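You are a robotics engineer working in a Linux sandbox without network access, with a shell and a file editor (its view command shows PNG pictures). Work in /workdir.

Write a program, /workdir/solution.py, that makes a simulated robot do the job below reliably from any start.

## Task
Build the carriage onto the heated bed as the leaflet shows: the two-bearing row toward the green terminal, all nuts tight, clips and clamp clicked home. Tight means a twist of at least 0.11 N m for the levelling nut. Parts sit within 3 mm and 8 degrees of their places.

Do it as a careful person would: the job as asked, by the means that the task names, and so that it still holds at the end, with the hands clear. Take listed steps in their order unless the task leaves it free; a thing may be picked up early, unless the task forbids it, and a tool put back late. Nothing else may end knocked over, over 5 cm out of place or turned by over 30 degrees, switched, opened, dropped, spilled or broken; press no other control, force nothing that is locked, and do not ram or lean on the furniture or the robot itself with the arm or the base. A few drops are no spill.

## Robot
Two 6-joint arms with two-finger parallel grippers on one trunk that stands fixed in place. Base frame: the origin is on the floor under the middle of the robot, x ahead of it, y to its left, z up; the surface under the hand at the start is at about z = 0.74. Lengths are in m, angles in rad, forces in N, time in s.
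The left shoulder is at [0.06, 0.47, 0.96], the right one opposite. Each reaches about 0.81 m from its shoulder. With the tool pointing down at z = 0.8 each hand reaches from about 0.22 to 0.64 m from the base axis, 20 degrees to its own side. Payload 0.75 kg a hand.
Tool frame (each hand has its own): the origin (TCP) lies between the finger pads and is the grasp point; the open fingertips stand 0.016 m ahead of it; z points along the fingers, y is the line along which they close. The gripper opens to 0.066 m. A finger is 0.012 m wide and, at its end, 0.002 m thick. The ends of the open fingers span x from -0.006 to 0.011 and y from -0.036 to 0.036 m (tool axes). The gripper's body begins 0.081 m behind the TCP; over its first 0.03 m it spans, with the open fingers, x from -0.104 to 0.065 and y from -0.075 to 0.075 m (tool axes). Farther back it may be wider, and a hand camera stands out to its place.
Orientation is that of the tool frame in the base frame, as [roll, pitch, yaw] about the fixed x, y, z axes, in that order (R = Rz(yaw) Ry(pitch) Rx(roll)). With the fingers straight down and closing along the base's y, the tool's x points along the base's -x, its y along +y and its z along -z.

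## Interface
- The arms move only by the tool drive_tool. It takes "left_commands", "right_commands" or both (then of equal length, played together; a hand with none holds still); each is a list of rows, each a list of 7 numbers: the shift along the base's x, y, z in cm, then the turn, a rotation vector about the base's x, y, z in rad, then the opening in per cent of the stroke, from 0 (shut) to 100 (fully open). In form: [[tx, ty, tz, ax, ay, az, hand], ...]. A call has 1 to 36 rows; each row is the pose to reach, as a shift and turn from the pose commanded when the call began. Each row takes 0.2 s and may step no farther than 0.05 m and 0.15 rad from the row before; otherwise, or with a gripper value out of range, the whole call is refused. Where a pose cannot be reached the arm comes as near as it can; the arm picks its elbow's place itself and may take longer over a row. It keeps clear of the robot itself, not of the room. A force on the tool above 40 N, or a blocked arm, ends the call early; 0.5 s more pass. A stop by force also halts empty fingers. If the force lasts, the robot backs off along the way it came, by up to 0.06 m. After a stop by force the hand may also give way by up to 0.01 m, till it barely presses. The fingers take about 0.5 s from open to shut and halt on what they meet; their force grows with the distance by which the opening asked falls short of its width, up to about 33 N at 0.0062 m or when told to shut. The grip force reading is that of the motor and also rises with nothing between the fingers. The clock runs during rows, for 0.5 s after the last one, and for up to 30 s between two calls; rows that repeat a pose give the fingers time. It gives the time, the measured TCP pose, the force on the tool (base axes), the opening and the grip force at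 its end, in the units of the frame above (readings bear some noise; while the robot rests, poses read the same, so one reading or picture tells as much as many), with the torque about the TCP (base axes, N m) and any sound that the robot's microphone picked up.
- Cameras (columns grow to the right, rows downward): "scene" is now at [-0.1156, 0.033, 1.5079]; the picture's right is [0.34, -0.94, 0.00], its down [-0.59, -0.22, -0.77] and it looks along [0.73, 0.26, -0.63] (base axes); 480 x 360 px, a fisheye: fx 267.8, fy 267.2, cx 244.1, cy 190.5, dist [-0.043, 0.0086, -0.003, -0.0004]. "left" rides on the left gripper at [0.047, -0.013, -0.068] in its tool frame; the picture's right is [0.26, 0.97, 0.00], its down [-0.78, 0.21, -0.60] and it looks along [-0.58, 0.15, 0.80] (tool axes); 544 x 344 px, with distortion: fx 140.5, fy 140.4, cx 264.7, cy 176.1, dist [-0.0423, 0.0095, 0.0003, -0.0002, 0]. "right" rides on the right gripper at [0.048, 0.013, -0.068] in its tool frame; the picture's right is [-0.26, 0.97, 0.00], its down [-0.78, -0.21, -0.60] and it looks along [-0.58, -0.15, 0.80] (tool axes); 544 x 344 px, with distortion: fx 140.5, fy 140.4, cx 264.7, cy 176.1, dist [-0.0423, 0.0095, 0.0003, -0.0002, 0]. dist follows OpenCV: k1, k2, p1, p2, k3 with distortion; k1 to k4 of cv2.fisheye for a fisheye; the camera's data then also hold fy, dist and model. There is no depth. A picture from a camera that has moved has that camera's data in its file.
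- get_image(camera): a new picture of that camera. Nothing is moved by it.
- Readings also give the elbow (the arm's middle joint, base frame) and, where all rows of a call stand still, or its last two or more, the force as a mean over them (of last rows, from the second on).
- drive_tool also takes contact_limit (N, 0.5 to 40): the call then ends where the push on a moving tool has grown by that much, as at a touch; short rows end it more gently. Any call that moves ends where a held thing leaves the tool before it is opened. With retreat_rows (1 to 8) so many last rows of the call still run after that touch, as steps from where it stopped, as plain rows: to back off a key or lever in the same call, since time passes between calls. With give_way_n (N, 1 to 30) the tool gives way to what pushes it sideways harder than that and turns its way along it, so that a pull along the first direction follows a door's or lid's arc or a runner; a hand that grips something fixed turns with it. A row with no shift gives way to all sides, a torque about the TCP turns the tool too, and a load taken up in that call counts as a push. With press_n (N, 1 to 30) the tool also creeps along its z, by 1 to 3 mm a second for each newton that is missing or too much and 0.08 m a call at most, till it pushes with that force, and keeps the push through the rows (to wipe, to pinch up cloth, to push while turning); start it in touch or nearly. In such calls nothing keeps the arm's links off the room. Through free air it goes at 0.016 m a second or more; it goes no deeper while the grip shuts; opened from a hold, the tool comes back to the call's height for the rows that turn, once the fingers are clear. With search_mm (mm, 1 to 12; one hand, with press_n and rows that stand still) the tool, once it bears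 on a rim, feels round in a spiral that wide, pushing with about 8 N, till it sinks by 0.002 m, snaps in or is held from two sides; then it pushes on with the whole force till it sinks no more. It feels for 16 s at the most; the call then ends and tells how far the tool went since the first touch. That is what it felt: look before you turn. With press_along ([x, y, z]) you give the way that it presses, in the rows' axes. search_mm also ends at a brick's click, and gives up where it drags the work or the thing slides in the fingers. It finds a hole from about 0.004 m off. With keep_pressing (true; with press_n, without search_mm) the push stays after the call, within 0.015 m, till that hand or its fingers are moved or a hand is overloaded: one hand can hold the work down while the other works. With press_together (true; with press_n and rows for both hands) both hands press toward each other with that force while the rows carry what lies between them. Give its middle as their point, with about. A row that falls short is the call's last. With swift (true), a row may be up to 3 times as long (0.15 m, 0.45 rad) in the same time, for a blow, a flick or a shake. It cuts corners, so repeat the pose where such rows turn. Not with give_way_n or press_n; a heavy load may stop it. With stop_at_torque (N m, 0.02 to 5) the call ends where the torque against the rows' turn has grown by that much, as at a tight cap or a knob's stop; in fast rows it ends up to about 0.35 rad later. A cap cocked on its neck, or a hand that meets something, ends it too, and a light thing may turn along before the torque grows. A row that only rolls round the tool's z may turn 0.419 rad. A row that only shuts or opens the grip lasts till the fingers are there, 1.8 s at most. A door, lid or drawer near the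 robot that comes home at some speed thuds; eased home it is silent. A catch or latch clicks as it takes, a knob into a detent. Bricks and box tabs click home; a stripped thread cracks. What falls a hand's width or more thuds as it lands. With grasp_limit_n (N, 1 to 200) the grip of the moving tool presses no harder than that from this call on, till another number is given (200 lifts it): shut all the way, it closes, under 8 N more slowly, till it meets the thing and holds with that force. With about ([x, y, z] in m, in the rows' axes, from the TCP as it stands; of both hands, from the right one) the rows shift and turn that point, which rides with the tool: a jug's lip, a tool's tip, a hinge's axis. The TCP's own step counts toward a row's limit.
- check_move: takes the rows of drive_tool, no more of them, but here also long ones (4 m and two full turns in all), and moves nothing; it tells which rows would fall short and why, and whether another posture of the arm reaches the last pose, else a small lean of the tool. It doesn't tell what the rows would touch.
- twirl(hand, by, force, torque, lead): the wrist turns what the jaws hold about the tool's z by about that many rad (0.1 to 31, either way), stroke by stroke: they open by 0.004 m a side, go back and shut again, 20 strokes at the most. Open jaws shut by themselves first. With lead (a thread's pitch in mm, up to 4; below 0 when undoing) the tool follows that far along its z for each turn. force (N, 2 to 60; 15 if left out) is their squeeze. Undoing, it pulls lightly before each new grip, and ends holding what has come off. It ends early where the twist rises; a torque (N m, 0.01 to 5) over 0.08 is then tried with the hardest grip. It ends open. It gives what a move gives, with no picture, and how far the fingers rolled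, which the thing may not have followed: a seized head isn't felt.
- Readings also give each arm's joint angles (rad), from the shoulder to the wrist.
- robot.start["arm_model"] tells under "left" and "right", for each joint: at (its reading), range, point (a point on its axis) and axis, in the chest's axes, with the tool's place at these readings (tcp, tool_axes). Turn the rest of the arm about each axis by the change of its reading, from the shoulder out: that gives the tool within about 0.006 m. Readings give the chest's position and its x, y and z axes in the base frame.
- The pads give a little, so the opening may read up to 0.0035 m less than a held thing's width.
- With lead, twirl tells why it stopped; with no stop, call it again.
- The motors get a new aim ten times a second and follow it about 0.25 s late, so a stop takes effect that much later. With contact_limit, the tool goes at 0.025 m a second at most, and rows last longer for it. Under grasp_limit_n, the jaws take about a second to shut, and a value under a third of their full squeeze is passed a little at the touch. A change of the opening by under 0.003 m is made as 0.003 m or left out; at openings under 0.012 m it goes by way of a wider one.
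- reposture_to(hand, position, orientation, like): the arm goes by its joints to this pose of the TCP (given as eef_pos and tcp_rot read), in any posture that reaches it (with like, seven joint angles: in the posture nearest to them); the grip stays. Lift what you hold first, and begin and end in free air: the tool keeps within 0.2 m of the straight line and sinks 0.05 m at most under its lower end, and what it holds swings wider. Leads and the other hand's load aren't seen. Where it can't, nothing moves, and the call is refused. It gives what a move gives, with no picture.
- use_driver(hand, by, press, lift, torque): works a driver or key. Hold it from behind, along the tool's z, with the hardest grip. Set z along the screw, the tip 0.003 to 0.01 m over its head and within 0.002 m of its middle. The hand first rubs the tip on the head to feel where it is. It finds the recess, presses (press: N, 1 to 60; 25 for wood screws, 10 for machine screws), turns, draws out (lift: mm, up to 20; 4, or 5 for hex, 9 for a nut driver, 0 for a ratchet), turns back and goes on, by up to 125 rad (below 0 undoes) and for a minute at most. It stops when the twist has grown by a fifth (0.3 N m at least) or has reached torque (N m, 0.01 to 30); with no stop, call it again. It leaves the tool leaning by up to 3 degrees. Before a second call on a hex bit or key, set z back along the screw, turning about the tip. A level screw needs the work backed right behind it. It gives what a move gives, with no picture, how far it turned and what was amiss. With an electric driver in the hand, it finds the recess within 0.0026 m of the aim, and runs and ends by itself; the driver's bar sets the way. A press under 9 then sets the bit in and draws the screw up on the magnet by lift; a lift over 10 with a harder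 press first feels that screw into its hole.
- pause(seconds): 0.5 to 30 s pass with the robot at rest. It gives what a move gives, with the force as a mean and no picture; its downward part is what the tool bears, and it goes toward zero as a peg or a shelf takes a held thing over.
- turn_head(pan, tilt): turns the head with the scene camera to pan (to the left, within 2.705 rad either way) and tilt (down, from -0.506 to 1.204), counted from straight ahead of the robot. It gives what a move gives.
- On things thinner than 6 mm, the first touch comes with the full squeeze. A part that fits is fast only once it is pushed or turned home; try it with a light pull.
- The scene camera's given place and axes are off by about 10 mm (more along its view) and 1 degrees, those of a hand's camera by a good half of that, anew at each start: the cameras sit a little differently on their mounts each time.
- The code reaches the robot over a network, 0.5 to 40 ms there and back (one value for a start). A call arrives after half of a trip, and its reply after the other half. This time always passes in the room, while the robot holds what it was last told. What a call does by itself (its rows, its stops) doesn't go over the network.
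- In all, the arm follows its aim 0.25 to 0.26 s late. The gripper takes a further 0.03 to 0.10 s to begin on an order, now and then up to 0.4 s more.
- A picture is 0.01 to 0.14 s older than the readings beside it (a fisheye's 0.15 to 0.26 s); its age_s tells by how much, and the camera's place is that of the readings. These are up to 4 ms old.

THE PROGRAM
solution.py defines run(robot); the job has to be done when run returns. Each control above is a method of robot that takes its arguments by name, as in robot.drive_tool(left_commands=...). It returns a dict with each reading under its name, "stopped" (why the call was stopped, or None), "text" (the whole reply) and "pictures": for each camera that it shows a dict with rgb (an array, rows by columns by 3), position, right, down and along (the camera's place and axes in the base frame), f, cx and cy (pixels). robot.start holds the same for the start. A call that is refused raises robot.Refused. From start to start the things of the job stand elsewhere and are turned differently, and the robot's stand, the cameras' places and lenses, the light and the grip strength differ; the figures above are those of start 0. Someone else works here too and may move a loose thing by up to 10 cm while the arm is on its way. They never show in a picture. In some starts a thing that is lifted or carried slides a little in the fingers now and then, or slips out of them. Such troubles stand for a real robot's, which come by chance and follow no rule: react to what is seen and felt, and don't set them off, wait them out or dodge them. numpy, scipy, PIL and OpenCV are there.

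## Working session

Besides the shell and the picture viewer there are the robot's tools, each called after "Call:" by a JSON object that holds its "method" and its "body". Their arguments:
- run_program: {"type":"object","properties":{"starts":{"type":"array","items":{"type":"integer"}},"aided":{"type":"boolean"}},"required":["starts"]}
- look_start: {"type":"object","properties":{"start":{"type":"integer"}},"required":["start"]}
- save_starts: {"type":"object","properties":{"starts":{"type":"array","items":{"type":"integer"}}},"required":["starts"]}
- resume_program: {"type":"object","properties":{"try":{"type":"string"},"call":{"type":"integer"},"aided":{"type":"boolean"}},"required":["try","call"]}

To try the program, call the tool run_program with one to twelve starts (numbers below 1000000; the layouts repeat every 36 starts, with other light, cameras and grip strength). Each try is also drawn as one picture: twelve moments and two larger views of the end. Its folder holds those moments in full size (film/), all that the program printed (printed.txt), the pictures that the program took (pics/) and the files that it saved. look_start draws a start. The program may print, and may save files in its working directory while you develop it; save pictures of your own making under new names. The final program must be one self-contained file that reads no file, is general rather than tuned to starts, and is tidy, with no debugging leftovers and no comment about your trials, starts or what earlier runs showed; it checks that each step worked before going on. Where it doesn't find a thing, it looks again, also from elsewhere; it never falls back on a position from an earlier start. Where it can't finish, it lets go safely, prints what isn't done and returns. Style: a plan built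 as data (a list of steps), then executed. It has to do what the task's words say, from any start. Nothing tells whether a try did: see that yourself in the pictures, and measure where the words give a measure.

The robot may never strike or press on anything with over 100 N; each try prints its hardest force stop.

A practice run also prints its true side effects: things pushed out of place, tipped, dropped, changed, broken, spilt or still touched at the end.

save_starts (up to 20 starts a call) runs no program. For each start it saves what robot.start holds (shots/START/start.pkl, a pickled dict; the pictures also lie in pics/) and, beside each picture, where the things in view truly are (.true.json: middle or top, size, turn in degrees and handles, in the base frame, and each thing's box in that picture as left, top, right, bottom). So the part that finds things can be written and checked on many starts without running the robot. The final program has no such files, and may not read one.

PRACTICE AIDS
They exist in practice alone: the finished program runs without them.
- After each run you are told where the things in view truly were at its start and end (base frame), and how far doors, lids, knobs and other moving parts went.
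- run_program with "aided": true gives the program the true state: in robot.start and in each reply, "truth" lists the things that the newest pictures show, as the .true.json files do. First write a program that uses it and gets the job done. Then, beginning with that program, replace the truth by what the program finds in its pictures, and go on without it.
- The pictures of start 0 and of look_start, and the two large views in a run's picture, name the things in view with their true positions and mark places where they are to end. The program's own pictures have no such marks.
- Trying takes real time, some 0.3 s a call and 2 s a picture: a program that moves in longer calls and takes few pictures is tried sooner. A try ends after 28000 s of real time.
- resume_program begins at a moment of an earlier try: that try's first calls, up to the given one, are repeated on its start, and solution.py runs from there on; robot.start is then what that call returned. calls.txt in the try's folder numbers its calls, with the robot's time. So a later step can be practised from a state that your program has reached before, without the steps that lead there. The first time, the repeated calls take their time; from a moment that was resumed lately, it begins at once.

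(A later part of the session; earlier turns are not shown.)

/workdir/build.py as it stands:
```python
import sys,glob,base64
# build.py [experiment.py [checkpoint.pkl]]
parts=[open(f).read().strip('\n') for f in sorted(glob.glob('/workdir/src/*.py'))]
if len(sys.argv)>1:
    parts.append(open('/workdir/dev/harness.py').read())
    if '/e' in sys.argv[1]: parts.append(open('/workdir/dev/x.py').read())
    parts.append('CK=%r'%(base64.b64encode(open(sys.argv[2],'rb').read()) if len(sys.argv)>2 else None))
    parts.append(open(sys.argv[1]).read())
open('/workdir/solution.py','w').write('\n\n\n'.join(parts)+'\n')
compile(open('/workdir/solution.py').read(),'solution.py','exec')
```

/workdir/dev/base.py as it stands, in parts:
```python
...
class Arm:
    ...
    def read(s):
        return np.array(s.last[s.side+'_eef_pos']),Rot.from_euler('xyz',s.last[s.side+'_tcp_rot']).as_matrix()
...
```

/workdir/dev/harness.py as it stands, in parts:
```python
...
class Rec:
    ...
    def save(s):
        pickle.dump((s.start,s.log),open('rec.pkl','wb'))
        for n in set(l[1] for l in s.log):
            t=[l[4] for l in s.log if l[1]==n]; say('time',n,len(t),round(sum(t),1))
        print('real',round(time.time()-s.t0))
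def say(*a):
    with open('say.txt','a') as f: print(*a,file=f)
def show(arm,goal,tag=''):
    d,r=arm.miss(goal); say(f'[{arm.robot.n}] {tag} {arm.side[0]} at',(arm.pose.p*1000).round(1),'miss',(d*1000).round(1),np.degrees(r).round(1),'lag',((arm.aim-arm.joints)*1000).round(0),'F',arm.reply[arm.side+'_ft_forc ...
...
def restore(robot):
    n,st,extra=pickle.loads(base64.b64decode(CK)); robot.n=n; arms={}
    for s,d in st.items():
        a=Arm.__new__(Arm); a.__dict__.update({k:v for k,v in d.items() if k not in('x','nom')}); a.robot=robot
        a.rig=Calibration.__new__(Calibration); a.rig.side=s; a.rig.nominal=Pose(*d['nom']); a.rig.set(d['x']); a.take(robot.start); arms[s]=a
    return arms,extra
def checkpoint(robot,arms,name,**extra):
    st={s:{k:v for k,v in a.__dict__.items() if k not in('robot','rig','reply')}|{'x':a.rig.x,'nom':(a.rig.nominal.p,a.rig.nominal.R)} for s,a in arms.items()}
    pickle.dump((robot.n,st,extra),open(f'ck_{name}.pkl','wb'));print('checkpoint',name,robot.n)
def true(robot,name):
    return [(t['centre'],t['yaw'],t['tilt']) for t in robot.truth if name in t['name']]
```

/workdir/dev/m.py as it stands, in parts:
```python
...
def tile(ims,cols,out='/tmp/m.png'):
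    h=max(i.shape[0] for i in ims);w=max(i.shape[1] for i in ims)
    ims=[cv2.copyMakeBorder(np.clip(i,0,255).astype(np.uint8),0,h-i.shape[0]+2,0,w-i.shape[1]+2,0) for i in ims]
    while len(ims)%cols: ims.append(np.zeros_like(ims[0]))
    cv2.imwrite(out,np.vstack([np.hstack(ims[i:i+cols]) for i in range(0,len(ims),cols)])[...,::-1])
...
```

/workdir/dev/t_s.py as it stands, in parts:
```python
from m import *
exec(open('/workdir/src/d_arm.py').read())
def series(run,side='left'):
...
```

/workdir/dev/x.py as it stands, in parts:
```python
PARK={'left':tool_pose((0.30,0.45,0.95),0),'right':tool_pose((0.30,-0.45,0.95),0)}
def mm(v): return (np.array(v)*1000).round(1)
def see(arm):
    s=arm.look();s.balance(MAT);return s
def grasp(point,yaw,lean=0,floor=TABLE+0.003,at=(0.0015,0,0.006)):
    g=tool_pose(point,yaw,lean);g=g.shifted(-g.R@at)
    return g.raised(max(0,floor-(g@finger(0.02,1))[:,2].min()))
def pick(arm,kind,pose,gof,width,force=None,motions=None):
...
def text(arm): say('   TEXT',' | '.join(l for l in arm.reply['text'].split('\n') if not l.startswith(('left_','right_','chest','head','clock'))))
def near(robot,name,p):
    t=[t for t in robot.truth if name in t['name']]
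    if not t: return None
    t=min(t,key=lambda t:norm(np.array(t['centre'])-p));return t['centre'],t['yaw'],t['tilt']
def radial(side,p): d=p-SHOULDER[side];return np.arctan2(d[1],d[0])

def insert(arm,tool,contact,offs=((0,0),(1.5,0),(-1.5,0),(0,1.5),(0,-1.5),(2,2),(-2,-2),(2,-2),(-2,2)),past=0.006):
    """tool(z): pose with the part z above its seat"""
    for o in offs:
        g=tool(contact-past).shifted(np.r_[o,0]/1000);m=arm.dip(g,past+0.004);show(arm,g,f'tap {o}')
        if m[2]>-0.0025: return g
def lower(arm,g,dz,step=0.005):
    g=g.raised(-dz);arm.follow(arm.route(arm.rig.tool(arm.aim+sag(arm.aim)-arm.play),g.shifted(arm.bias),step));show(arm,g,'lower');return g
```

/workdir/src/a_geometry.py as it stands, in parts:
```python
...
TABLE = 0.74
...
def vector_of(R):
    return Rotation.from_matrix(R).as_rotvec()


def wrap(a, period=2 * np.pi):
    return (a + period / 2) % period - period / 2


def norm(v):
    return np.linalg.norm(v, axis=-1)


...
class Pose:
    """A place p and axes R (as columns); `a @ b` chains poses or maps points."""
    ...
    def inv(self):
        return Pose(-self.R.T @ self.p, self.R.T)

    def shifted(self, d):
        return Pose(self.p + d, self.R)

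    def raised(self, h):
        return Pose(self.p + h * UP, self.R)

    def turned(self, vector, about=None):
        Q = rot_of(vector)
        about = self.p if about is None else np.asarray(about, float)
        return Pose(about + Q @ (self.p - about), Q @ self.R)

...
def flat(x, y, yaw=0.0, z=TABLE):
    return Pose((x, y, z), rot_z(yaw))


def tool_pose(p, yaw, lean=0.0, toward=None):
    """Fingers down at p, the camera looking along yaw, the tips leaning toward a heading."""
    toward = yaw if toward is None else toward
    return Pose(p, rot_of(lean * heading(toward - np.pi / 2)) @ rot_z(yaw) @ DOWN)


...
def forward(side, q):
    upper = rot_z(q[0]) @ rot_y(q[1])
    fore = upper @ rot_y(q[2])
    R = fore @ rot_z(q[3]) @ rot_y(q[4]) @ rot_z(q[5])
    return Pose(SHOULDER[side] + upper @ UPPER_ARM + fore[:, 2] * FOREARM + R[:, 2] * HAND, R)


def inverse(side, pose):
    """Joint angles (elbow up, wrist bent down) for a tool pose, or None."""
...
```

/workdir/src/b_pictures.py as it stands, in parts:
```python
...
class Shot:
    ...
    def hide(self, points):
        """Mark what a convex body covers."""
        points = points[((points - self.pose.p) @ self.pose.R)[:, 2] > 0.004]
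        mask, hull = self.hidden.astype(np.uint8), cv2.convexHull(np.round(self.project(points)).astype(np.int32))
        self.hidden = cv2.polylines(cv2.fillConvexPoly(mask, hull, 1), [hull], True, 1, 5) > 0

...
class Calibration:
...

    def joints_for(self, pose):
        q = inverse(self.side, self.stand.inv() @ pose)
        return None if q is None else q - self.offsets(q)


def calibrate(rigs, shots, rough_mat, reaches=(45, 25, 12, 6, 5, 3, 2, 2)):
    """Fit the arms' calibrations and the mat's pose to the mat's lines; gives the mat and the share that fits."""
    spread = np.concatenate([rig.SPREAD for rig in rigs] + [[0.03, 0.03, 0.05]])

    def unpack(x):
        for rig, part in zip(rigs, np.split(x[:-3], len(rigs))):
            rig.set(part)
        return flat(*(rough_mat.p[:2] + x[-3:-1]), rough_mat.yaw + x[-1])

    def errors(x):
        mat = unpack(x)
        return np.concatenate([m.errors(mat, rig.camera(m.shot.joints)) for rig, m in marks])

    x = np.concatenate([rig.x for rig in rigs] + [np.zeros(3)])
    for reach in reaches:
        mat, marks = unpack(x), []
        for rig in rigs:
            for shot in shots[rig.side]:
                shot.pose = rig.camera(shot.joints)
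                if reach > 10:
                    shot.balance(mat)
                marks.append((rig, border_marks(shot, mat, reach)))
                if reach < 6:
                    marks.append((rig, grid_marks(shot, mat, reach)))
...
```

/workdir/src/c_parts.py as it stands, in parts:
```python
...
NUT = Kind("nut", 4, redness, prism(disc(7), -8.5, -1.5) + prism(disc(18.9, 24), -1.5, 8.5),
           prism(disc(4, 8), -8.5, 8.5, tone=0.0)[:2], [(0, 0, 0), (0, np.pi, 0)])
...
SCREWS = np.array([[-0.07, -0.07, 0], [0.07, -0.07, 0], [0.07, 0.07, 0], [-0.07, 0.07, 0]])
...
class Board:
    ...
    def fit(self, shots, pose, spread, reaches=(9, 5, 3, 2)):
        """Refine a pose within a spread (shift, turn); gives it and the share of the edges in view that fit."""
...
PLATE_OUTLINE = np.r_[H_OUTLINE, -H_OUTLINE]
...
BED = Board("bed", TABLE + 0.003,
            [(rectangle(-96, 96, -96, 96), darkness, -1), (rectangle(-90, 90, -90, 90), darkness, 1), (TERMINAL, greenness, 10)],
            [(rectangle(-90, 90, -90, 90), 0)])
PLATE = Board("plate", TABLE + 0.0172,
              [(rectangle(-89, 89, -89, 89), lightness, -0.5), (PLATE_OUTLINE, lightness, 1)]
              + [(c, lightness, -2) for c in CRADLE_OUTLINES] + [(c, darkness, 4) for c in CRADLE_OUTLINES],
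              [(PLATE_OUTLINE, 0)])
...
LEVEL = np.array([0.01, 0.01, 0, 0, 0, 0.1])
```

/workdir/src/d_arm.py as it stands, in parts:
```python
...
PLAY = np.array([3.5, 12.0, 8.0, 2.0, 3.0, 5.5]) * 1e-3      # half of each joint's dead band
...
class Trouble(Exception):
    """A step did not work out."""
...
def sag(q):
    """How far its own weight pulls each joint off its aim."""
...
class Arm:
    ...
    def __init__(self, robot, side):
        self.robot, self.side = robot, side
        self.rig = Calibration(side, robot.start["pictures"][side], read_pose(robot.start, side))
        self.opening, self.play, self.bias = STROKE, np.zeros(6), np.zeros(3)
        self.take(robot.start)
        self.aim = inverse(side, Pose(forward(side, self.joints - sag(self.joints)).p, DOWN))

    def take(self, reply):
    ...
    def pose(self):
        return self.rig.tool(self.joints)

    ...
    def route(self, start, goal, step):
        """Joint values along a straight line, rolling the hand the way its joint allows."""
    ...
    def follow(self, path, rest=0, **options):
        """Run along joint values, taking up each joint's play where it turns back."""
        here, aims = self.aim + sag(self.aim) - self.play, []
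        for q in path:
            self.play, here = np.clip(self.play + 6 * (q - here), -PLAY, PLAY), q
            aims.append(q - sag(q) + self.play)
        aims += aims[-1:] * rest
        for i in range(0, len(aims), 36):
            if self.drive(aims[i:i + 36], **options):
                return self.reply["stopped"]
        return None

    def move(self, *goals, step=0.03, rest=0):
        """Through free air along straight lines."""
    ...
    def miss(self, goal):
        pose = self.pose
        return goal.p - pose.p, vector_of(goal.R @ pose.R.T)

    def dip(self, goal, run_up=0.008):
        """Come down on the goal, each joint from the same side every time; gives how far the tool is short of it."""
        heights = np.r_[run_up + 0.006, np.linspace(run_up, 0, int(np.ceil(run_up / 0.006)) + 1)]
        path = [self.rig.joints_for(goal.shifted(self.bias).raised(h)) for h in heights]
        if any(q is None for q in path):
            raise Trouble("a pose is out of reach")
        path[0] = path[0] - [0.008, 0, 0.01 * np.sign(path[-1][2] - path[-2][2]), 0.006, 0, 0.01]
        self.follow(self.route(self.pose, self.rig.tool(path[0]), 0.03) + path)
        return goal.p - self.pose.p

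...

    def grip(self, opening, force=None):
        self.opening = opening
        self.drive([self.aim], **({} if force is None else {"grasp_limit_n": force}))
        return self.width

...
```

View /workdir/runs/019_start7/pics/160_left.png

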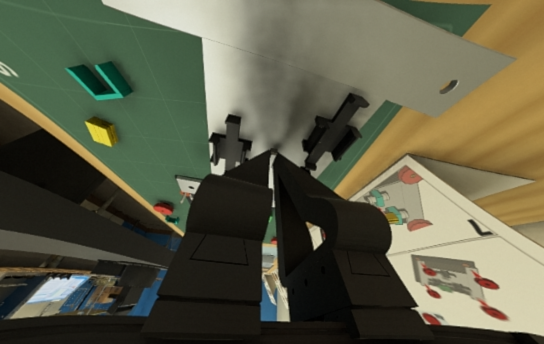

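View /workdir/runs/019_start7/film.png

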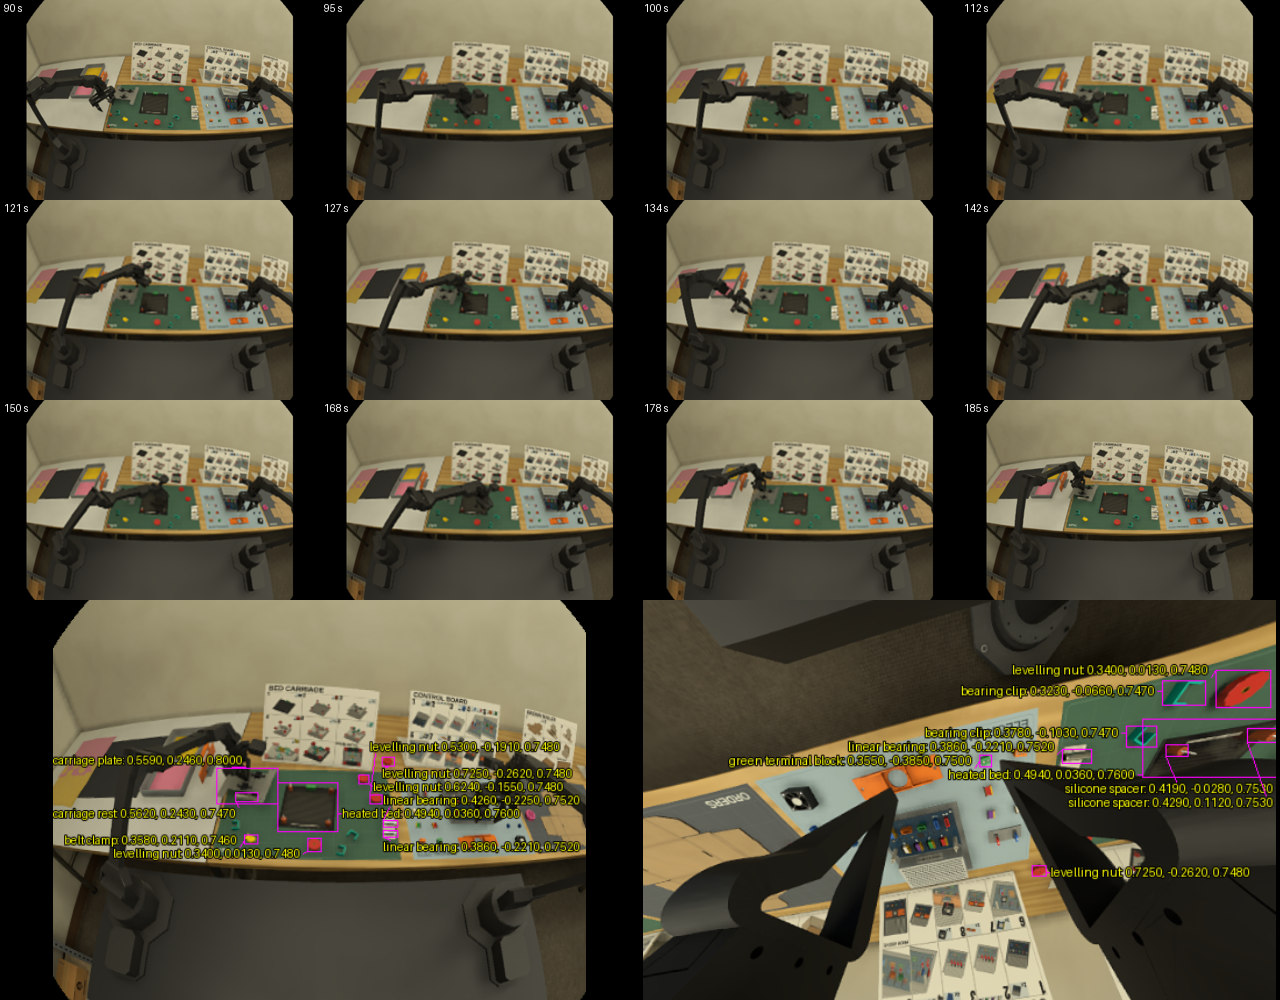

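```bash
cd /workdir && python3 - <<'E'
s=open('src/d_arm.py').read()
a=s.index("    def dip(self");b=s.index("    def grip(self")
s=s[:a]+'''    def joints_for(self, pose):
        q = self.rig.joints_for(pose)
        if q is None:
            raise Trouble("a pose is out of reach")
        return q

    def dip(self, goal, run_up=0.008):
        """Come down on the goal, each joint from the same side every time; gives how far the tool is short of it."""
        heights = np.r_[run_up + 0.006, np.linspace(run_up, 0, int(np.ceil(run_up / 0.006)) + 1)]
        path = [self.joints_for(goal.raised(h)) + self.bias for h in heights]
        path[0] = path[0] - [0.008, 0, 0.01 * np.sign(path[-1][2] - path[-2][2]), 0.006, 0, 0.01]
        self.follow(self.route(self.pose, self.rig.tool(path[0]), 0.03) + path)
        return goal.p - self.pose.p

    def rehearse(self, goal, times=1):
        """Dip in free air to learn the bias that the next dips have to make up for."""
        self.bias = np.zeros(6)
        for i in range(times):
            self.dip(goal)
            self.bias = self.bias + (self.joints_for(goal) - self.joints) / (i + 1)

    def lower(self, goal, step=0.005, **options):
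        """Go on from a dip in a straight line."""
        here = self.rig.tool(self.aim + sag(self.aim) - self.play - self.bias)
        self.follow([q + self.bias for q in self.route(here, goal, step)], **options)
        return goal.p - self.pose.p

'''+s[b:]
s=s.replace("STROKE, np.zeros(6), np.zeros(3)","STROKE, np.zeros(6), np.zeros(6)")
open('src/d_arm.py','w').write(s)
s=open('dev/x.py').read()
a=s.index("def lower(arm")
s=s[:a]+'''def lower(arm,g,dz,step=0.005):
    g=g.raised(-dz);arm.lower(g,step);show(arm,g,'lower');return g
def rel(a,b):
    d=a.inv()@b;return mm(d.p),np.degrees(vector_of(d.R)).round(2)
'''
open('dev/x.py','w').write(s)
E
cat > dev/e11.py <<'E'
def run(robot):
    global MAT
    robot=Rec(robot)
    try:
        arms,extra=restore(robot);MAT=flat(*extra['mat']);L,R=arms['left'],arms['right'];h=Pose(*extra['h']);L.bias=np.zeros(6)
        bed=flat(0.4893,0.0362,np.radians(-94),BED.top)
        views=[tool_pose((0.44,-0.10,0.83),1.2,0.35),tool_pose((0.52,-0.12,0.84),1.4,0.45,0.7)]
        S=[]
        for v in views: R.move(v,rest=1);S.append(see(R))
        for ss in ([S[0]],[S[1]],S):
            b,f=BED.fit(ss,bed,LEVEL*0.5,(5,3,2));say('bed by right',rel(bed,b),round(f,2),mm(np.sqrt(np.diag(BED.cov))))
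        bed=b
        def tool(z): return bed.raised(z+0.003)@h.inv()
        L.move(L.pose.raised(0.03),tool(0.08),step=0.02);L.rehearse(tool(0.045),2);say('bias',mm(L.bias))
        L.dip(tool(0.045));show(L,tool(0.045),'above')
        s=see(L);P,f=PLATE.fit([s],L.pose@h,[0.002,0.002,0.001,0.02,0.02,0.02],(5,3,2));say('left: plate',rel(bed,P),round(f,2),'kin',rel(bed,L.pose@h))
        s.hide(P@(np.c_[PLATE_OUTLINE,np.zeros(12)]/1000))
        S=[see(R)];R.move(views[0],rest=1);S.append(see(R))
        for ss in ([S[0]],[S[1]],S):
            P2,f=PLATE.fit(ss,P,[0.004,0.004,0.0005,0.004,0.004,0.02],(5,3,2));say('right: plate',rel(bed,P2),round(f,2),mm(np.sqrt(np.diag(PLATE.cov))))
        say('truth',true(robot,'plate'),true(robot,'bed'))
        corr=flat(*(bed.p-P2.p)[:2],0,0);dy=wrap(bed.yaw-P2.yaw);base=L.pose
        def tool2(z): return base.turned([0,0,dy],P2.p).shifted(corr.p).raised(z-0.045)
        g=insert(L,tool2,0.037,offs=((0,0),(1.5,0),(-1.5,0),(0,1.5),(0,-1.5)));see(R)
        say('truth',true(robot,'plate'),true(robot,'bed'))
        if g is not None:
            lower(L,g,0.011);see(R);say('truth',true(robot,'plate'),true(robot,'bed'));L.grip(0.016);L.move(L.pose.raised(0.08));see(L);see(R)
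            say('truth',true(robot,'plate'),true(robot,'bed'))
            L.move(PARK['left']);R.move(PARK['right'])
            checkpoint(robot,arms,'plate',mat=extra['mat'],bed=(bed.p,bed.R))
    finally: robot.save()
E
python3 build.py dev/e11.py runs/019_start7/ck_held.pkl; python3 - <<'E'
import sys;sys.path.insert(0,'/workdir/dev')
from m import *
for v in [tool_pose((0.44,-0.10,0.83),1.2,0.35),tool_pose((0.52,-0.12,0.84),1.4,0.45,0.7)]: print(inverse('right',v))
E
```

```text
[ 0.7114  0.5839  1.5487  0.2487  0.7126 -0.653 ]
[ 0.6417  0.6455  1.4257  0.0436  0.6215 -0.788 ]
```

Call:
{"method": "resume_program", "body": {"try": "019_start7", "call": 134, "aided": true}}

```text
start 7: the program ran to its end; ended at 207 s after 18 calls; force stops 0; side effects: hb frame is still touched; picture: runs/020_start7/film.png
truly, at the start (base frame, m): heated bed middle [0.495, 0.035, 0.76], turned -94.0 degrees; carriage plate middle [0.561, 0.244, 0.762], turned -98.0 degrees; silicone spacer middle [0.388, 0.313, 0.749], turned -128.0 degrees; silicone spacer middle [0.318, 0.138, 0.749], turned 21.0 degrees; silicone spacer middle [0.301, 0.31, 0.749], turned 38.0 degrees; silicone spacer middle [0.341, 0.082, 0.749], turned -81.0 degrees; linear bearing middle [0.386, -0.221, 0.752], turned 174.0 degrees; linear bearing middle [0.426, -0.225, 0.752], turned 174.0 degrees; linear bearing middle [0.466, -0.229, 0.752], turned 174.0 degrees; levelling nut middle [0.34, 0.013, 0.748], turned -51.0 degrees; levelling nut middle [0.725, -0.262, 0.748], turned -75.0 degrees; levelling nut middle [0.624, -0.155, 0.748], turned -1.0 degrees; levelling nut middle [0.53, -0.191, 0.748], turned -147.0 degrees; bearing clip middle [0.406, 0.269, 0.747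], turned -79.0 degrees; bearing clip middle [0.378, -0.103, 0.747], turned -34.0 degrees; bearing clip middle [0.323, -0.066, 0.747], turned -104.0 degrees
truly, at the end (base frame, m): heated bed middle [0.494, 0.036, 0.76], turned -94.0 degrees; carriage plate middle [0.497, 0.034, 0.788], turned -94.0 degrees; silicone spacer middle [0.559, -0.039, 0.753], turned -69.0 degrees; silicone spacer middle [0.419, -0.028, 0.753], turned 85.0 degrees; silicone spacer middle [0.429, 0.112, 0.753], turned -73.0 degrees; linear bearing middle [0.386, -0.221, 0.752], turned 174.0 degrees; linear bearing middle [0.426, -0.225, 0.752], turned 174.0 degrees; levelling nut middle [0.34, 0.013, 0.748], turned -51.0 degrees; levelling nut middle [0.624, -0.155, 0.748], turned -1.0 degrees; levelling nut middle [0.53, -0.191, 0.748], turned -147.0 degrees; bearing clip middle [0.378, -0.103, 0.747], turned -34.0 degrees; bearing clip middle [0.323, -0.066, 0.747], turned -104.0 degrees; belt clamp middle [0.358, 0.211, 0.746], turned 63.0 degrees; bearing cradle middle [0.426, -0.225, 0.745], turned -96.0 degrees; carriage rest middle [0.562, 0.243, 0.747], turned -98.0 degrees; blue fuse middle [0.555, -0.333, 0.755], turned -90.0 degrees
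real 41
```

```bash
cd /workdir && cut -c1-250 runs/020_start7/say.txt; ls runs/020_start7/pics | tail -14 | grep png; python3 - <<'E'
import sys;sys.path.insert(0,'/workdir/dev')
from m import *
import glob
f=sorted(glob.glob('runs/020_start7/pics/*.png'))[-4:]
tile([cv2.imread(x)[...,::-1] for x in f],2)
E
```

```text
bed by right (array([ 1.9,  0. , -0. ]), array([ 0.  ,  0.  , -0.42])) 1.0 [ 0.8  0.6  0.   0.   0.  10.7]
bed by right (array([2.6, 0.4, 0. ]), array([ 0.  , -0.  , -0.51])) 0.91 [0.6 0.5 0.  0.  0.  8.2]
bed by right (array([2.3, 0.3, 0. ]), array([ 0. , -0. , -0.5])) 0.95 [0.5 0.4 0.  0.  0.  6.6]
bias [ 0.7 -4.2  3.6  2.  -5.7 -5.5]
[142] above l at [489.3  35.6 809.2] miss [-0.2 -0.3  0.3] [-0.   0.1 -0.1] lag [  4. -19.  -4.  -1.  -3.   0.] F [-3.1, 1.3, 0.8] w 0.0044  
left: plate (array([-0.4,  0.1, 47.8]), array([ 0.43, -0.33, -0.1 ])) 0.77 kin (array([-0.3,  0.2, 47.7]), array([0.14, 0.03, 0.06]))
right: plate (array([-2.3, -4.1, 47.9]), array([ 0.46, -0.35,  0.67])) 0.79 [ 0.8  1.1  0.5  3.9  3.9 12.9]
right: plate (array([ 3. , -0.2, 47.7]), array([ 0.4 , -0.26, -0.76])) 0.59 [ 0.8  0.9  0.5  3.9  3.8 10. ]
right: plate (array([ 3.7, -3.2, 47.6]), array([ 0.42, -0.29,  0.28])) 0.73 [0.5 0.8 0.4 3.8 3.7 9. ]
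truth [([0.494, 0.034, 0.795], -94.0, 0)] [([0.494, 0.036, 0.76], -94.0, 0)]
[147] tap (0, 0) l at [494.7  38.1 801.6] miss [-1.9  0.9 -6.4] [ 0.4  0.5 -0.2] lag [  3. -11.   2.   0.  -7.   3.] F [-0.7, 1.1, 7.6] w 0.0044  
[148] tap (1.5, 0) l at [496.1  36.7 801.7] miss [-1.8  2.3 -6.5] [ 0.5  0.5 -0.1] lag [  5. -16.  12.   1. -11.   3.] F [5.2, -4.9, 7.0] w 0.0044  
[149] tap (-1.5, 0) l at [491.1  37.7 798.3] miss [ 0.2  1.3 -3.1] [0.3 0.1 0.1] lag [  5. -17.   2.   3.  -9.  -1.] F [-0.7, -1.1, 1.1] w 0.0047  
[150] tap (0, 1.5) l at [490.9  38.  798.3] miss [ 1.9  2.5 -3.1] [0.4 0.3 0.4] lag [  9. -10. -12.   4.   2.  -5.] F [-3.3, 0.5, 2.5] w 0.0044  
[151] tap (0, -1.5) l at [492.2  35.8 802. ] miss [ 0.6  1.7 -6.8] [ 0.3  0.3 -0.2] lag [ 7. -8. -3.  0. -9.  6.] F [-11.8, 10.0, 6.7] w 0.0044  
truth [([0.497, 0.034, 0.788], -94.0, 0)] [([0.494, 0.036, 0.76], -94.0, 0)]
time drive_tool 12 34.1
time get_image 6 7.1
161_left.png
164_right.png
166_right.png
171_left.png
172_right.png
175_right.png
181_right.png
```

View /tmp/m.png

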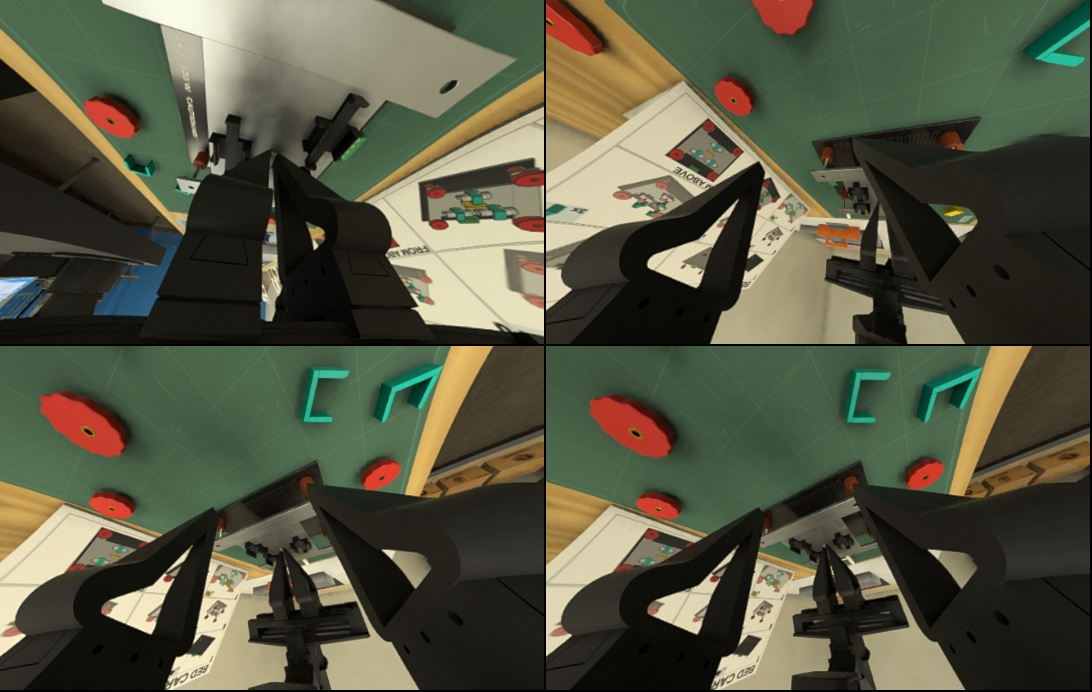

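```bash
cd /workdir && cat > dev/e11.py <<'E'
def run(robot):
    global MAT
    robot=Rec(robot)
    try:
        arms,extra=restore(robot);MAT=flat(*extra['mat']);L,R=arms['left'],arms['right'];h=Pose(*extra['h']);L.bias=np.zeros(6)
        bed=flat(0.4893,0.0365,np.radians(-94),BED.top)
        def tool(z): return bed.raised(z+0.003)@h.inv()
        L.move(L.pose.raised(0.03),tool(0.08),step=0.02);L.rehearse(tool(0.045),2);say('bias',mm(L.bias))
        s=see(L);P,f=PLATE.fit([s],L.pose@h,[0.002,0.002,0.001,0.02,0.02,0.02],(5,3,2));say('left: plate',rel(bed,P),round(f,2),'kin',rel(bed,L.pose@h))
        h=L.pose.inv()@P
        s.hide(P@(np.c_[PLATE_OUTLINE,np.zeros(12)]/1000))
        say('truth',true(robot,'plate'),true(robot,'bed'))
        for o in ((0,0),(1.5,0),(-1.5,0),(0,1.5),(0,-1.5)):
            g=tool(0.029).shifted(np.r_[o,0]/1000);m=L.dip(g,0.012);show(L,g,f'tap {o}')
            if m[2]>-0.006: break
        g=lower(L,g,0.006);g=lower(L,g,0.006);g=lower(L,g,0.004);see(L);say('truth',true(robot,'plate'),true(robot,'bed'));L.grip(0.016);L.move(L.pose.raised(0.08));see(L)
        say('truth',true(robot,'plate'),true(robot,'bed'))
        L.move(tool_pose((0.42,0.11,0.83),-0.8));see(L)
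        P=flat(0.335,0.014,0,0)@NUT.rests[0];sc=bed@SCREWS[0]
        h=pick(L,NUT,P,lambda P:grasp(P.p+[0,0,0.0035],radial('left',P.p),0,TABLE+0.0085),0.039)
        def tool(z):
            g=tool_pose((0,0,0),radial('left',sc));return g.shifted(bed@SCREWS[0]+[0,0,z+0.0085]-g@h.p)
        L.move(L.pose.raised(0.03),tool(0.07));L.rehearse(tool(0.043),2);say('bias',mm(L.bias))
        s=see(L);P=bed.raised(0.022);b,f=PLATE.fit([s],P,[0.002,0.002,0.002,0.003,0.003,0.01],(4,3,2));say('plate',rel(P,b),round(f,2),mm(np.sqrt(np.diag(PLATE.cov))))
        checkpoint(robot,arms,'nut',mat=extra['mat'],bed=(bed.p,bed.R),h=(h.p,h.R))
        for o in ((0,0),(1,0),(-1,0),(0,1),(0,-1),(2,0),(-2,0),(0,2),(0,-2)):
            g=tool(0.029).shifted(np.r_[o,0]/1000);m=L.dip(g,0.012);show(L,g,f'tap {o}');say('  ',mm(L.pose@h.p-sc))
    finally: robot.save()
E
python3 build.py dev/e11.py runs/019_start7/ck_held.pkl
```

```text
(no output)
```

Call:
{"method": "resume_program", "body": {"try": "019_start7", "call": 134, "aided": true}}

```text
start 7: the program crashed; ended at 197 s after 11 calls; force stops 0; side effects: none; picture: runs/021_start7/film.png
truly, at the start (base frame, m): heated bed middle [0.495, 0.035, 0.76], turned -94.0 degrees; carriage plate middle [0.561, 0.244, 0.762], turned -98.0 degrees; silicone spacer middle [0.388, 0.313, 0.749], turned -128.0 degrees; silicone spacer middle [0.318, 0.138, 0.749], turned 21.0 degrees; silicone spacer middle [0.301, 0.31, 0.749], turned 38.0 degrees; silicone spacer middle [0.341, 0.082, 0.749], turned -81.0 degrees; linear bearing middle [0.386, -0.221, 0.752], turned 174.0 degrees; linear bearing middle [0.426, -0.225, 0.752], turned 174.0 degrees; linear bearing middle [0.466, -0.229, 0.752], turned 174.0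 degrees; levelling nut middle [0.34, 0.013, 0.748], turned -51.0 degrees; levelling nut middle [0.725, -0.262, 0.748], turned -75.0 degrees; levelling nut middle [0.624, -0.155, 0.748], turned -1.0 degrees; levelling nut middle [0.53, -0.191, 0.748], turned -147.0 degrees; bearing clip middle [0.406, 0.269, 0.747], turned -79.0 degrees; bearing clip middle [0.378, -0.103, 0.747], turned -34.0 degrees; bearing clip middle [0.323, -0.066, 0.747], turned -104.0 degrees
truly, at the end (base frame, m): heated bed middle [0.494, 0.036, 0.76], turned -94.0 degrees; carriage plate middle [0.495, 0.036, 0.77], turned -94.0 degrees; silicone spacer middle [0.419, -0.028, 0.753], turned 85.0 degrees; silicone spacer middle [0.429, 0.112, 0.753], turned -73.0 degrees; linear bearing middle [0.386, -0.221, 0.752], turned 174.0 degrees; linear bearing middle [0.426, -0.225, 0.752], turned 174.0 degrees; levelling nut middle [0.34, 0.013, 0.748], turned -51.0 degrees; levelling nut middle [0.725, -0.262, 0.748], turned -75.0 degrees; levelling nut middle [0.624, -0.155, 0.748], turned -1.0 degrees; levelling nut middle [0.53, -0.191, 0.748], turned -147.0 degrees; bearing clip middle [0.378, -0.103, 0.747], turned -34.0 degrees; bearing clip middle [0.323, -0.066, 0.747], turned -104.0 degrees; belt clamp middle [0.358, 0.211, 0.746], turned 63.0 degrees; green terminal block middle [0.355, -0.385, 0.75], turned -82.0 degrees; carriage rest middle [0.562, 0.243, 0.747], turned -98.0 degrees; fan bracket middle [0.355, -0.545, 0.745], turned -87.0 degrees
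real 26
Traceback (most recent call last):
  File "solution.py", line 981, in run
    g=lower(L,g,0.006);g=lower(L,g,0.006);g=lower(L,g,0.004);see(L);say('truth',true(robot,'plate'),true(robot,'bed'));L.grip(0.016);L.move(L.pose.raised(0.08));see(L)
                                                                                                                                     ~~~~~~^^^^^^^^^^^^^^^^^^^^^
  File "solution.py", line 839, in move
    stopped = self.follow(path, rest)
  File "solution.py", line 830, in follow
    if self.drive(aims[i:i + 36], **options):
       ~~~~~~~~~~^^^^^^^^^^^^^^^^^^^^^^^^^^^
  File "solution.py", line 797, in drive
    self.take(self.robot.drive_tool(**{self.side + "_commands": rows}, **options))
              ~~~~~~~~~~~~~~~~~~~~~^^^^^^^^^^^^^^^^^^^^^^^^^^^^^^^^^^^^^^^^^^^^^^
  File "solution.py", line 896, in call
    t=time.time(); r=getattr(s.r,name)(**kw); s.n+=1
                     ~~~~~~~~~~~~~~~~~^^^^^^
Refused: row 1 steps farther than a row can; nothing moved
```

```bash
cd /workdir && cut -c1-250 runs/021_start7/say.txt
```

```text
bias [ 0.2 -1.1 -1.3  1.3  1.3 -8.6]
left: plate (array([-0.8,  0.5, 47.9]), array([ 0.29, -0.13, -0.05])) 0.84 kin (array([-0.8,  0.6, 47.9]), array([-0.03,  0.15,  0.03]))
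truth [([0.494, 0.037, 0.796], -94.0, 0)] [([0.494, 0.036, 0.76], -94.0, 0)]
[139] tap (0, 0) l at [489.3  38.2 793.8] miss [-0.1 -0.3 -0.2] [0.  0.  0.1] lag [  3. -18.  -4.   0.  -1.  -6.] F [1.1, -1.4, 0.8] w 0.0044  
[140] lower l at [489.5  38.2 787.9] miss [-0.3 -0.3 -0.3] [-0.1  0.   0.1] lag [  3. -20.   1.  -2.  -5.  -4.] F [0.7, -1.4, 0.6] w 0.0044  
[141] lower l at [489.9  38.1 784. ] miss [-0.7 -0.2 -2.4] [0.  0.1 0.2] lag [  3. -17.   2.  -0.  -7.  -7.] F [-1.9, 1.0, 4.5] w 0.0044  
[142] lower l at [490.   38.  783.9] miss [-0.8 -0.1 -6.3] [0.  0.1 0.2] lag [  3. -11.   4.  -1. -15.  -5.] F [-3.6, 3.3, 9.1] w 0.0044  
truth [([0.495, 0.036, 0.77], -94.0, 0)] [([0.494, 0.036, 0.76], -94.0, 0)]
time get_image 2 2.3
time drive_tool 8 23.7
```

```bash
cd /workdir && python3 - <<'E'
s=open('src/d_arm.py').read()
s=s.replace('''        here, aims = self.aim + sag(self.aim) - self.play, []
        for q in path:
            self.play, here = np.clip(self.play + 6 * (q - here), -PLAY, PLAY), q
            aims.append(q - sag(q) + self.play)
        aims += aims[-1:] * rest
''','''        here, aims = self.aim + sag(self.aim) - self.play, [self.aim]
        for q in path:
            self.play, here = np.clip(self.play + 6 * (q - here), -PLAY, PLAY), q
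            aim = q - sag(q) + self.play
            a, b = forward(self.side, aims[-1]), forward(self.side, aim)
            rows = int(max(norm(b.p - a.p) / 0.045, norm(vector_of(b.R @ a.R.T)) / 0.135)) + 1
            aims += list(np.linspace(aims[-1], aim, rows + 1)[1:])
        aims = aims[1:] + aims[-1:] * rest
''')
open('src/d_arm.py','w').write(s)
E
python3 build.py dev/e11.py runs/019_start7/ck_held.pkl
```

```text
(no output)
```

Call:
{"method": "resume_program", "body": {"try": "019_start7", "call": 134, "aided": true}}

```text
start 7: the program ran to its end; ended at 227 s after 34 calls; force stops 0; side effects: hb thumb0 is still touched; picture: runs/022_start7/film.png
truly, at the start (base frame, m): heated bed middle [0.495, 0.035, 0.76], turned -94.0 degrees; carriage plate middle [0.561, 0.244, 0.762], turned -98.0 degrees; silicone spacer middle [0.388, 0.313, 0.749], turned -128.0 degrees; silicone spacer middle [0.318, 0.138, 0.749], turned 21.0 degrees; silicone spacer middle [0.301, 0.31, 0.749], turned 38.0 degrees; silicone spacer middle [0.341, 0.082, 0.749], turned -81.0 degrees; linear bearing middle [0.386, -0.221, 0.752], turned 174.0 degrees; linear bearing middle [0.426, -0.225, 0.752], turned 174.0 degrees; linear bearing middle [0.466, -0.229, 0.752], turned 174.0 degrees; levelling nut middle [0.34, 0.013, 0.748], turned -51.0 degrees; levelling nut middle [0.725, -0.262, 0.748], turned -75.0 degrees; levelling nut middle [0.624, -0.155, 0.748], turned -1.0 degrees; levelling nut middle [0.53, -0.191, 0.748], turned -147.0 degrees; bearing clip middle [0.406, 0.269, 0.747], turned -79.0 degrees; bearing clip middle [0.378, -0.103, 0.747], turned -34.0 degrees; bearing clip middle [0.323, -0.066, 0.747], turned -104.0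 degrees
truly, at the end (base frame, m): heated bed middle [0.494, 0.036, 0.76], turned -94.0 degrees; carriage plate middle [0.495, 0.036, 0.77], turned -94.0 degrees; silicone spacer middle [0.419, -0.028, 0.753], turned 85.0 degrees; silicone spacer middle [0.429, 0.112, 0.753], turned -73.0 degrees; linear bearing middle [0.386, -0.221, 0.752], turned 174.0 degrees; linear bearing middle [0.426, -0.225, 0.752], turned 174.0 degrees; levelling nut middle [0.43, 0.108, 0.787], turned -38.0 degrees; levelling nut middle [0.725, -0.262, 0.748], turned -75.0 degrees; levelling nut middle [0.624, -0.155, 0.748], turned -1.0 degrees; levelling nut middle [0.53, -0.191, 0.748], turned -147.0 degrees; bearing clip middle [0.406, 0.269, 0.747], turned -79.0 degrees; bearing clip middle [0.378, -0.103, 0.747], turned -34.0 degrees; bearing clip middle [0.323, -0.066, 0.747], turned -104.0 degrees; belt clamp middle [0.358, 0.211, 0.746], turned 63.0 degrees; carriage rest middle [0.562, 0.243, 0.747], turned -98.0 degrees; green terminal block middle [0.355, -0.385, 0.75], turned -82.0 degrees
checkpoint nut 159
real 77
```

```bash
cd /workdir && cut -c1-250 runs/022_start7/say.txt | tail -n +8; python3 - <<'E'
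import sys;sys.path.insert(0,'/workdir/dev')
from m import *
import glob
f=sorted(glob.glob('runs/022_start7/pics/*.png'))[-4:]
tile([cv2.imread(x)[...,::-1] for x in f],2)
E
```

```text
truth [([0.495, 0.036, 0.77], -94.0, 0)] [([0.494, 0.036, 0.76], -94.0, 0)]
truth [([0.495, 0.036, 0.77], -94.0, 0)] [([0.494, 0.036, 0.76], -94.0, 0)]
hover nut 0.99 [-0.5  0.3  0. ] []
[152] down l at [335.6  13.2 764.3] miss [-0.3 -0.2  0.2] [ 0.1 -0.   0.2] lag [  3. -14.   2.   2.   2.  -4.] F [1.1, -2.3, 3.3] w 0.0627  
[153] gripped l at [336.1  13.7 764. ] miss [-0.8 -0.7  0.5] [0.1 0.1 0.3] lag [  3. -14.   0.  -0.   3.  -6.] F [2.2, -3.6, 3.6] w 0.0385  
inhand [ 1.4 -1.  15.5] [ 2.   0.3 15.5] 0.97 [0. 0. 0.] 0.0385
bias [-1.1  0.5 -0.9  0.1  4.7 -5.7]
plate (array([0., 0., 0.]), array([0., 0., 0.])) 0.0 [0.1 0.  0.1 4.8 4.6 0.9]
[160] tap (0, 0) l at [425.9 109.4 802.2] miss [-0.3  0.2 -6.2] [0.1 0.3 0.1] lag [ 4. -1. -2. -2. -3.  1.] F [-6.4, 5.1, 10.7] w 0.0385  
   [ 0.4 -0.2 43.7]
[161] tap (1, 0) l at [426.8 108.4 803.3] miss [-0.2  1.2 -7.3] [ 0.  -0.   0.3] lag [  4.  -4.   8.   3. -15.  -5.] F [-0.8, 0.2, 10.8] w 0.0385  
   [ 1.2 -1.2 44.8]
[162] tap (-1, 0) l at [426.1 109.3 802.2] miss [-1.5  0.3 -6.2] [-0.1  0.1  0.2] lag [  2.  -7.  10.  -0. -14.  -4.] F [-2.7, 2.4, 9.6] w 0.0385  
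   [ 0.6 -0.3 43.7]
[163] tap (0, 1) l at [425.5 110.6 796.7] miss [ 0.1 -0.  -0.7] [-0.1 -0.1  0.2] lag [  3. -13.   1.   2.  -1.  -4.] F [-0.7, 0.9, 2.4] w 0.0385  
   [-0.1  1.  38.2]
[164] tap (0, -1) l at [426.2 107.4 803.4] miss [-0.6  1.2 -7.4] [0.3 0.2 0.2] lag [ 3. -1.  3.  4. -7. -5.] F [-0.9, -0.6, 10.3] w 0.0385  
   [ 0.7 -2.3 44.9]
[165] tap (2, 0) l at [427.1 108.  802.6] miss [ 0.5  1.6 -6.6] [ 0.  -0.   0.2] lag [  5.  -5.   7.   3. -13.  -1.] F [-0.9, -0.4, 10.3] w 0.0385  
   [ 1.5 -1.6 44.1]
[166] tap (-2, 0) l at [423.6 108.7 803.8] miss [-0.   0.9 -7.8] [0.3 0.  0.1] lag [ 2.  1.  1.  6. -9. -4.] F [-3.0, 1.8, 10.4] w 0.0385  
   [-2.  -1.  45.3]
[167] tap (0, 2) l at [426.6 110.2 797.9] miss [-1.   1.4 -1.9] [0.4 0.2 0.1] lag [  2. -11.   1.   6.   6.  -5.] F [1.4, -2.8, 2.7] w 0.0385  
   [ 1.1  0.5 39.4]
[168] tap (0, -2) l at [426.8 107.1 802.7] miss [-1.2  0.5 -6.7] [0.2 0.1 0.1] lag [ 1. -3.  4.  3. -8. -4.] F [0.3, -0.9, 9.4] w 0.0382  
   [ 1.3 -2.6 44.2]
time drive_tool 27 69.3
time get_image 7 7.2
```

View /tmp/m.png

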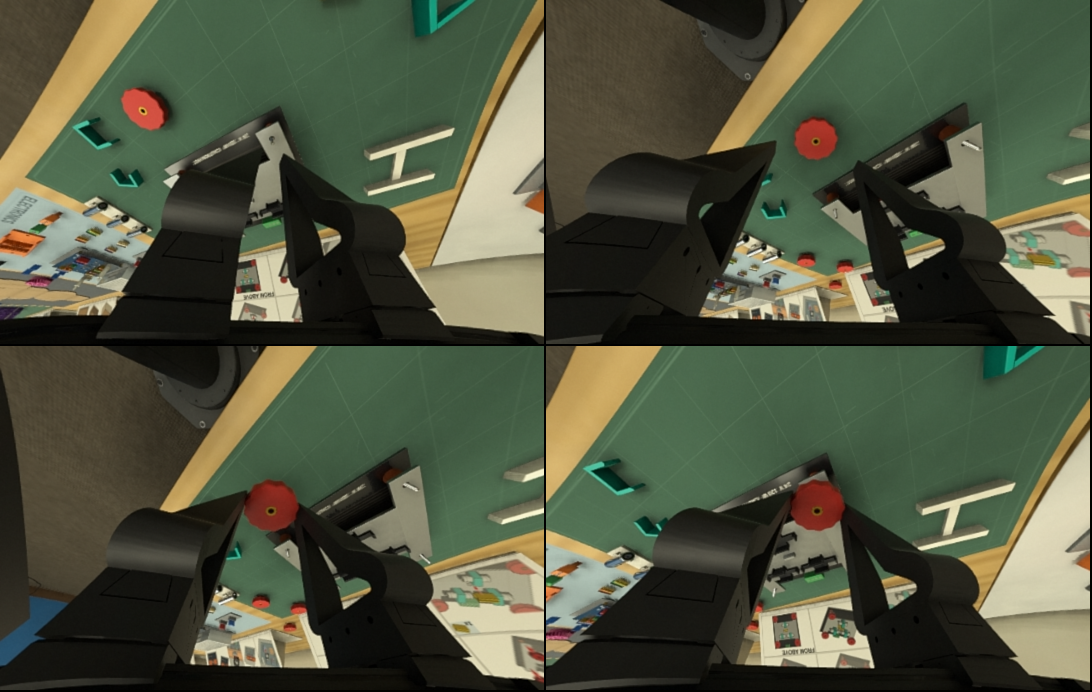

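```bash
cd /workdir && cat > dev/e12.py <<'E'
def run(robot):
    global MAT
    robot=Rec(robot)
    try:
        arms,extra=restore(robot);MAT=flat(*extra['mat']);L,R=arms['left'],arms['right'];h=Pose(*extra['h']);bed=Pose(*extra['bed']);sc=bed@SCREWS[0]+[0,0.0007,0]
        def tool(z):
            g=tool_pose((0,0,0),radial('left',sc));return g.shifted(sc+[0,0,z+0.0085]-g@h.p)
        for o in ((0,0),(1,0),(-1,0),(0,1),(0,-1)):
            g=tool(0.029).shifted(np.r_[o,0]/1000);m=L.dip(g,0.012);show(L,g,f'tap {o}')
            if m[2]>-0.003: break
        for k in range(4):
            g=lower(L,g,0.003);say('  ',mm(L.pose@h.p-sc),near(robot,'nut',sc))
            if L.miss(g)[0][2]<-0.004: break
        see(L);say(near(robot,'nut',sc));checkpoint(robot,arms,'on',mat=extra['mat'],bed=(bed.p,bed.R),h=(h.p,h.R))
        for k in range(3):
            L.take(robot.twirl(hand='left',by=12.0,force=15,torque=0.15,lead=0.7));text(L);show(L,g,'twirl');say(L.reply['clock'],L.joints);see(L);say(near(robot,'nut',sc),true(robot,'bed'))
    finally: robot.save()
E
python3 build.py dev/e12.py runs/022_start7/ck_nut.pkl
```

```text
(no output)
```

Call:
{"method": "resume_program", "body": {"try": "022_start7", "call": 159, "aided": true}}

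```text
start 7: the program ran to its end; ended at 418 s after 13 calls; force stops 0; side effects: none; picture: runs/023_start7/film.png
truly, at the start (base frame, m): heated bed middle [0.495, 0.035, 0.76], turned -94.0 degrees; carriage plate middle [0.561, 0.244, 0.762], turned -98.0 degrees; silicone spacer middle [0.388, 0.313, 0.749], turned -128.0 degrees; silicone spacer middle [0.318, 0.138, 0.749], turned 21.0 degrees; silicone spacer middle [0.301, 0.31, 0.749], turned 38.0 degrees; silicone spacer middle [0.341, 0.082, 0.749], turned -81.0 degrees; linear bearing middle [0.386, -0.221, 0.752], turned 174.0 degrees; linear bearing middle [0.426, -0.225, 0.752], turned 174.0 degrees; linear bearing middle [0.466, -0.229, 0.752], turned 174.0 degrees; levelling nut middle [0.34, 0.013, 0.748], turned -51.0 degrees; levelling nut middle [0.725, -0.262, 0.748], turned -75.0 degrees; levelling nut middle [0.624, -0.155, 0.748], turned -1.0 degrees; levelling nut middle [0.53, -0.191, 0.748], turned -147.0 degrees; bearing clip middle [0.406, 0.269, 0.747], turned -79.0 degrees; bearing clip middle [0.378, -0.103, 0.747], turned -34.0 degrees; bearing clip middle [0.323, -0.066, 0.747], turned -104.0 degrees
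truly, at the end (base frame, m): heated bed middle [0.493, 0.031, 0.76], turned -94.0 degrees; carriage plate middle [0.492, 0.03, 0.77], turned -94.0 degrees; silicone spacer middle [0.418, -0.034, 0.753], turned 86.0 degrees; silicone spacer middle [0.427, 0.105, 0.753], turned -72.0 degrees; linear bearing middle [0.386, -0.221, 0.752], turned 174.0 degrees; linear bearing middle [0.426, -0.225, 0.752], turned 174.0 degrees; levelling nut middle [0.427, 0.105, 0.778], turned 167.0 degrees; levelling nut middle [0.725, -0.262, 0.748], turned -75.0 degrees; levelling nut middle [0.624, -0.155, 0.748], turned -1.0 degrees; levelling nut middle [0.53, -0.191, 0.748], turned -147.0 degrees; bearing clip middle [0.378, -0.103, 0.747], turned -34.0 degrees; bearing clip middle [0.323, -0.066, 0.747], turned -104.0 degrees; belt clamp middle [0.358, 0.211, 0.746], turned 63.0 degrees; carriage rest middle [0.562, 0.243, 0.747], turned -98.0 degrees; green terminal block middle [0.355, -0.385, 0.75], turned -82.0 degrees; fan bracket middle [0.355, -0.545, 0.745], turned -87.0 degrees
checkpoint on 166
real 279
```

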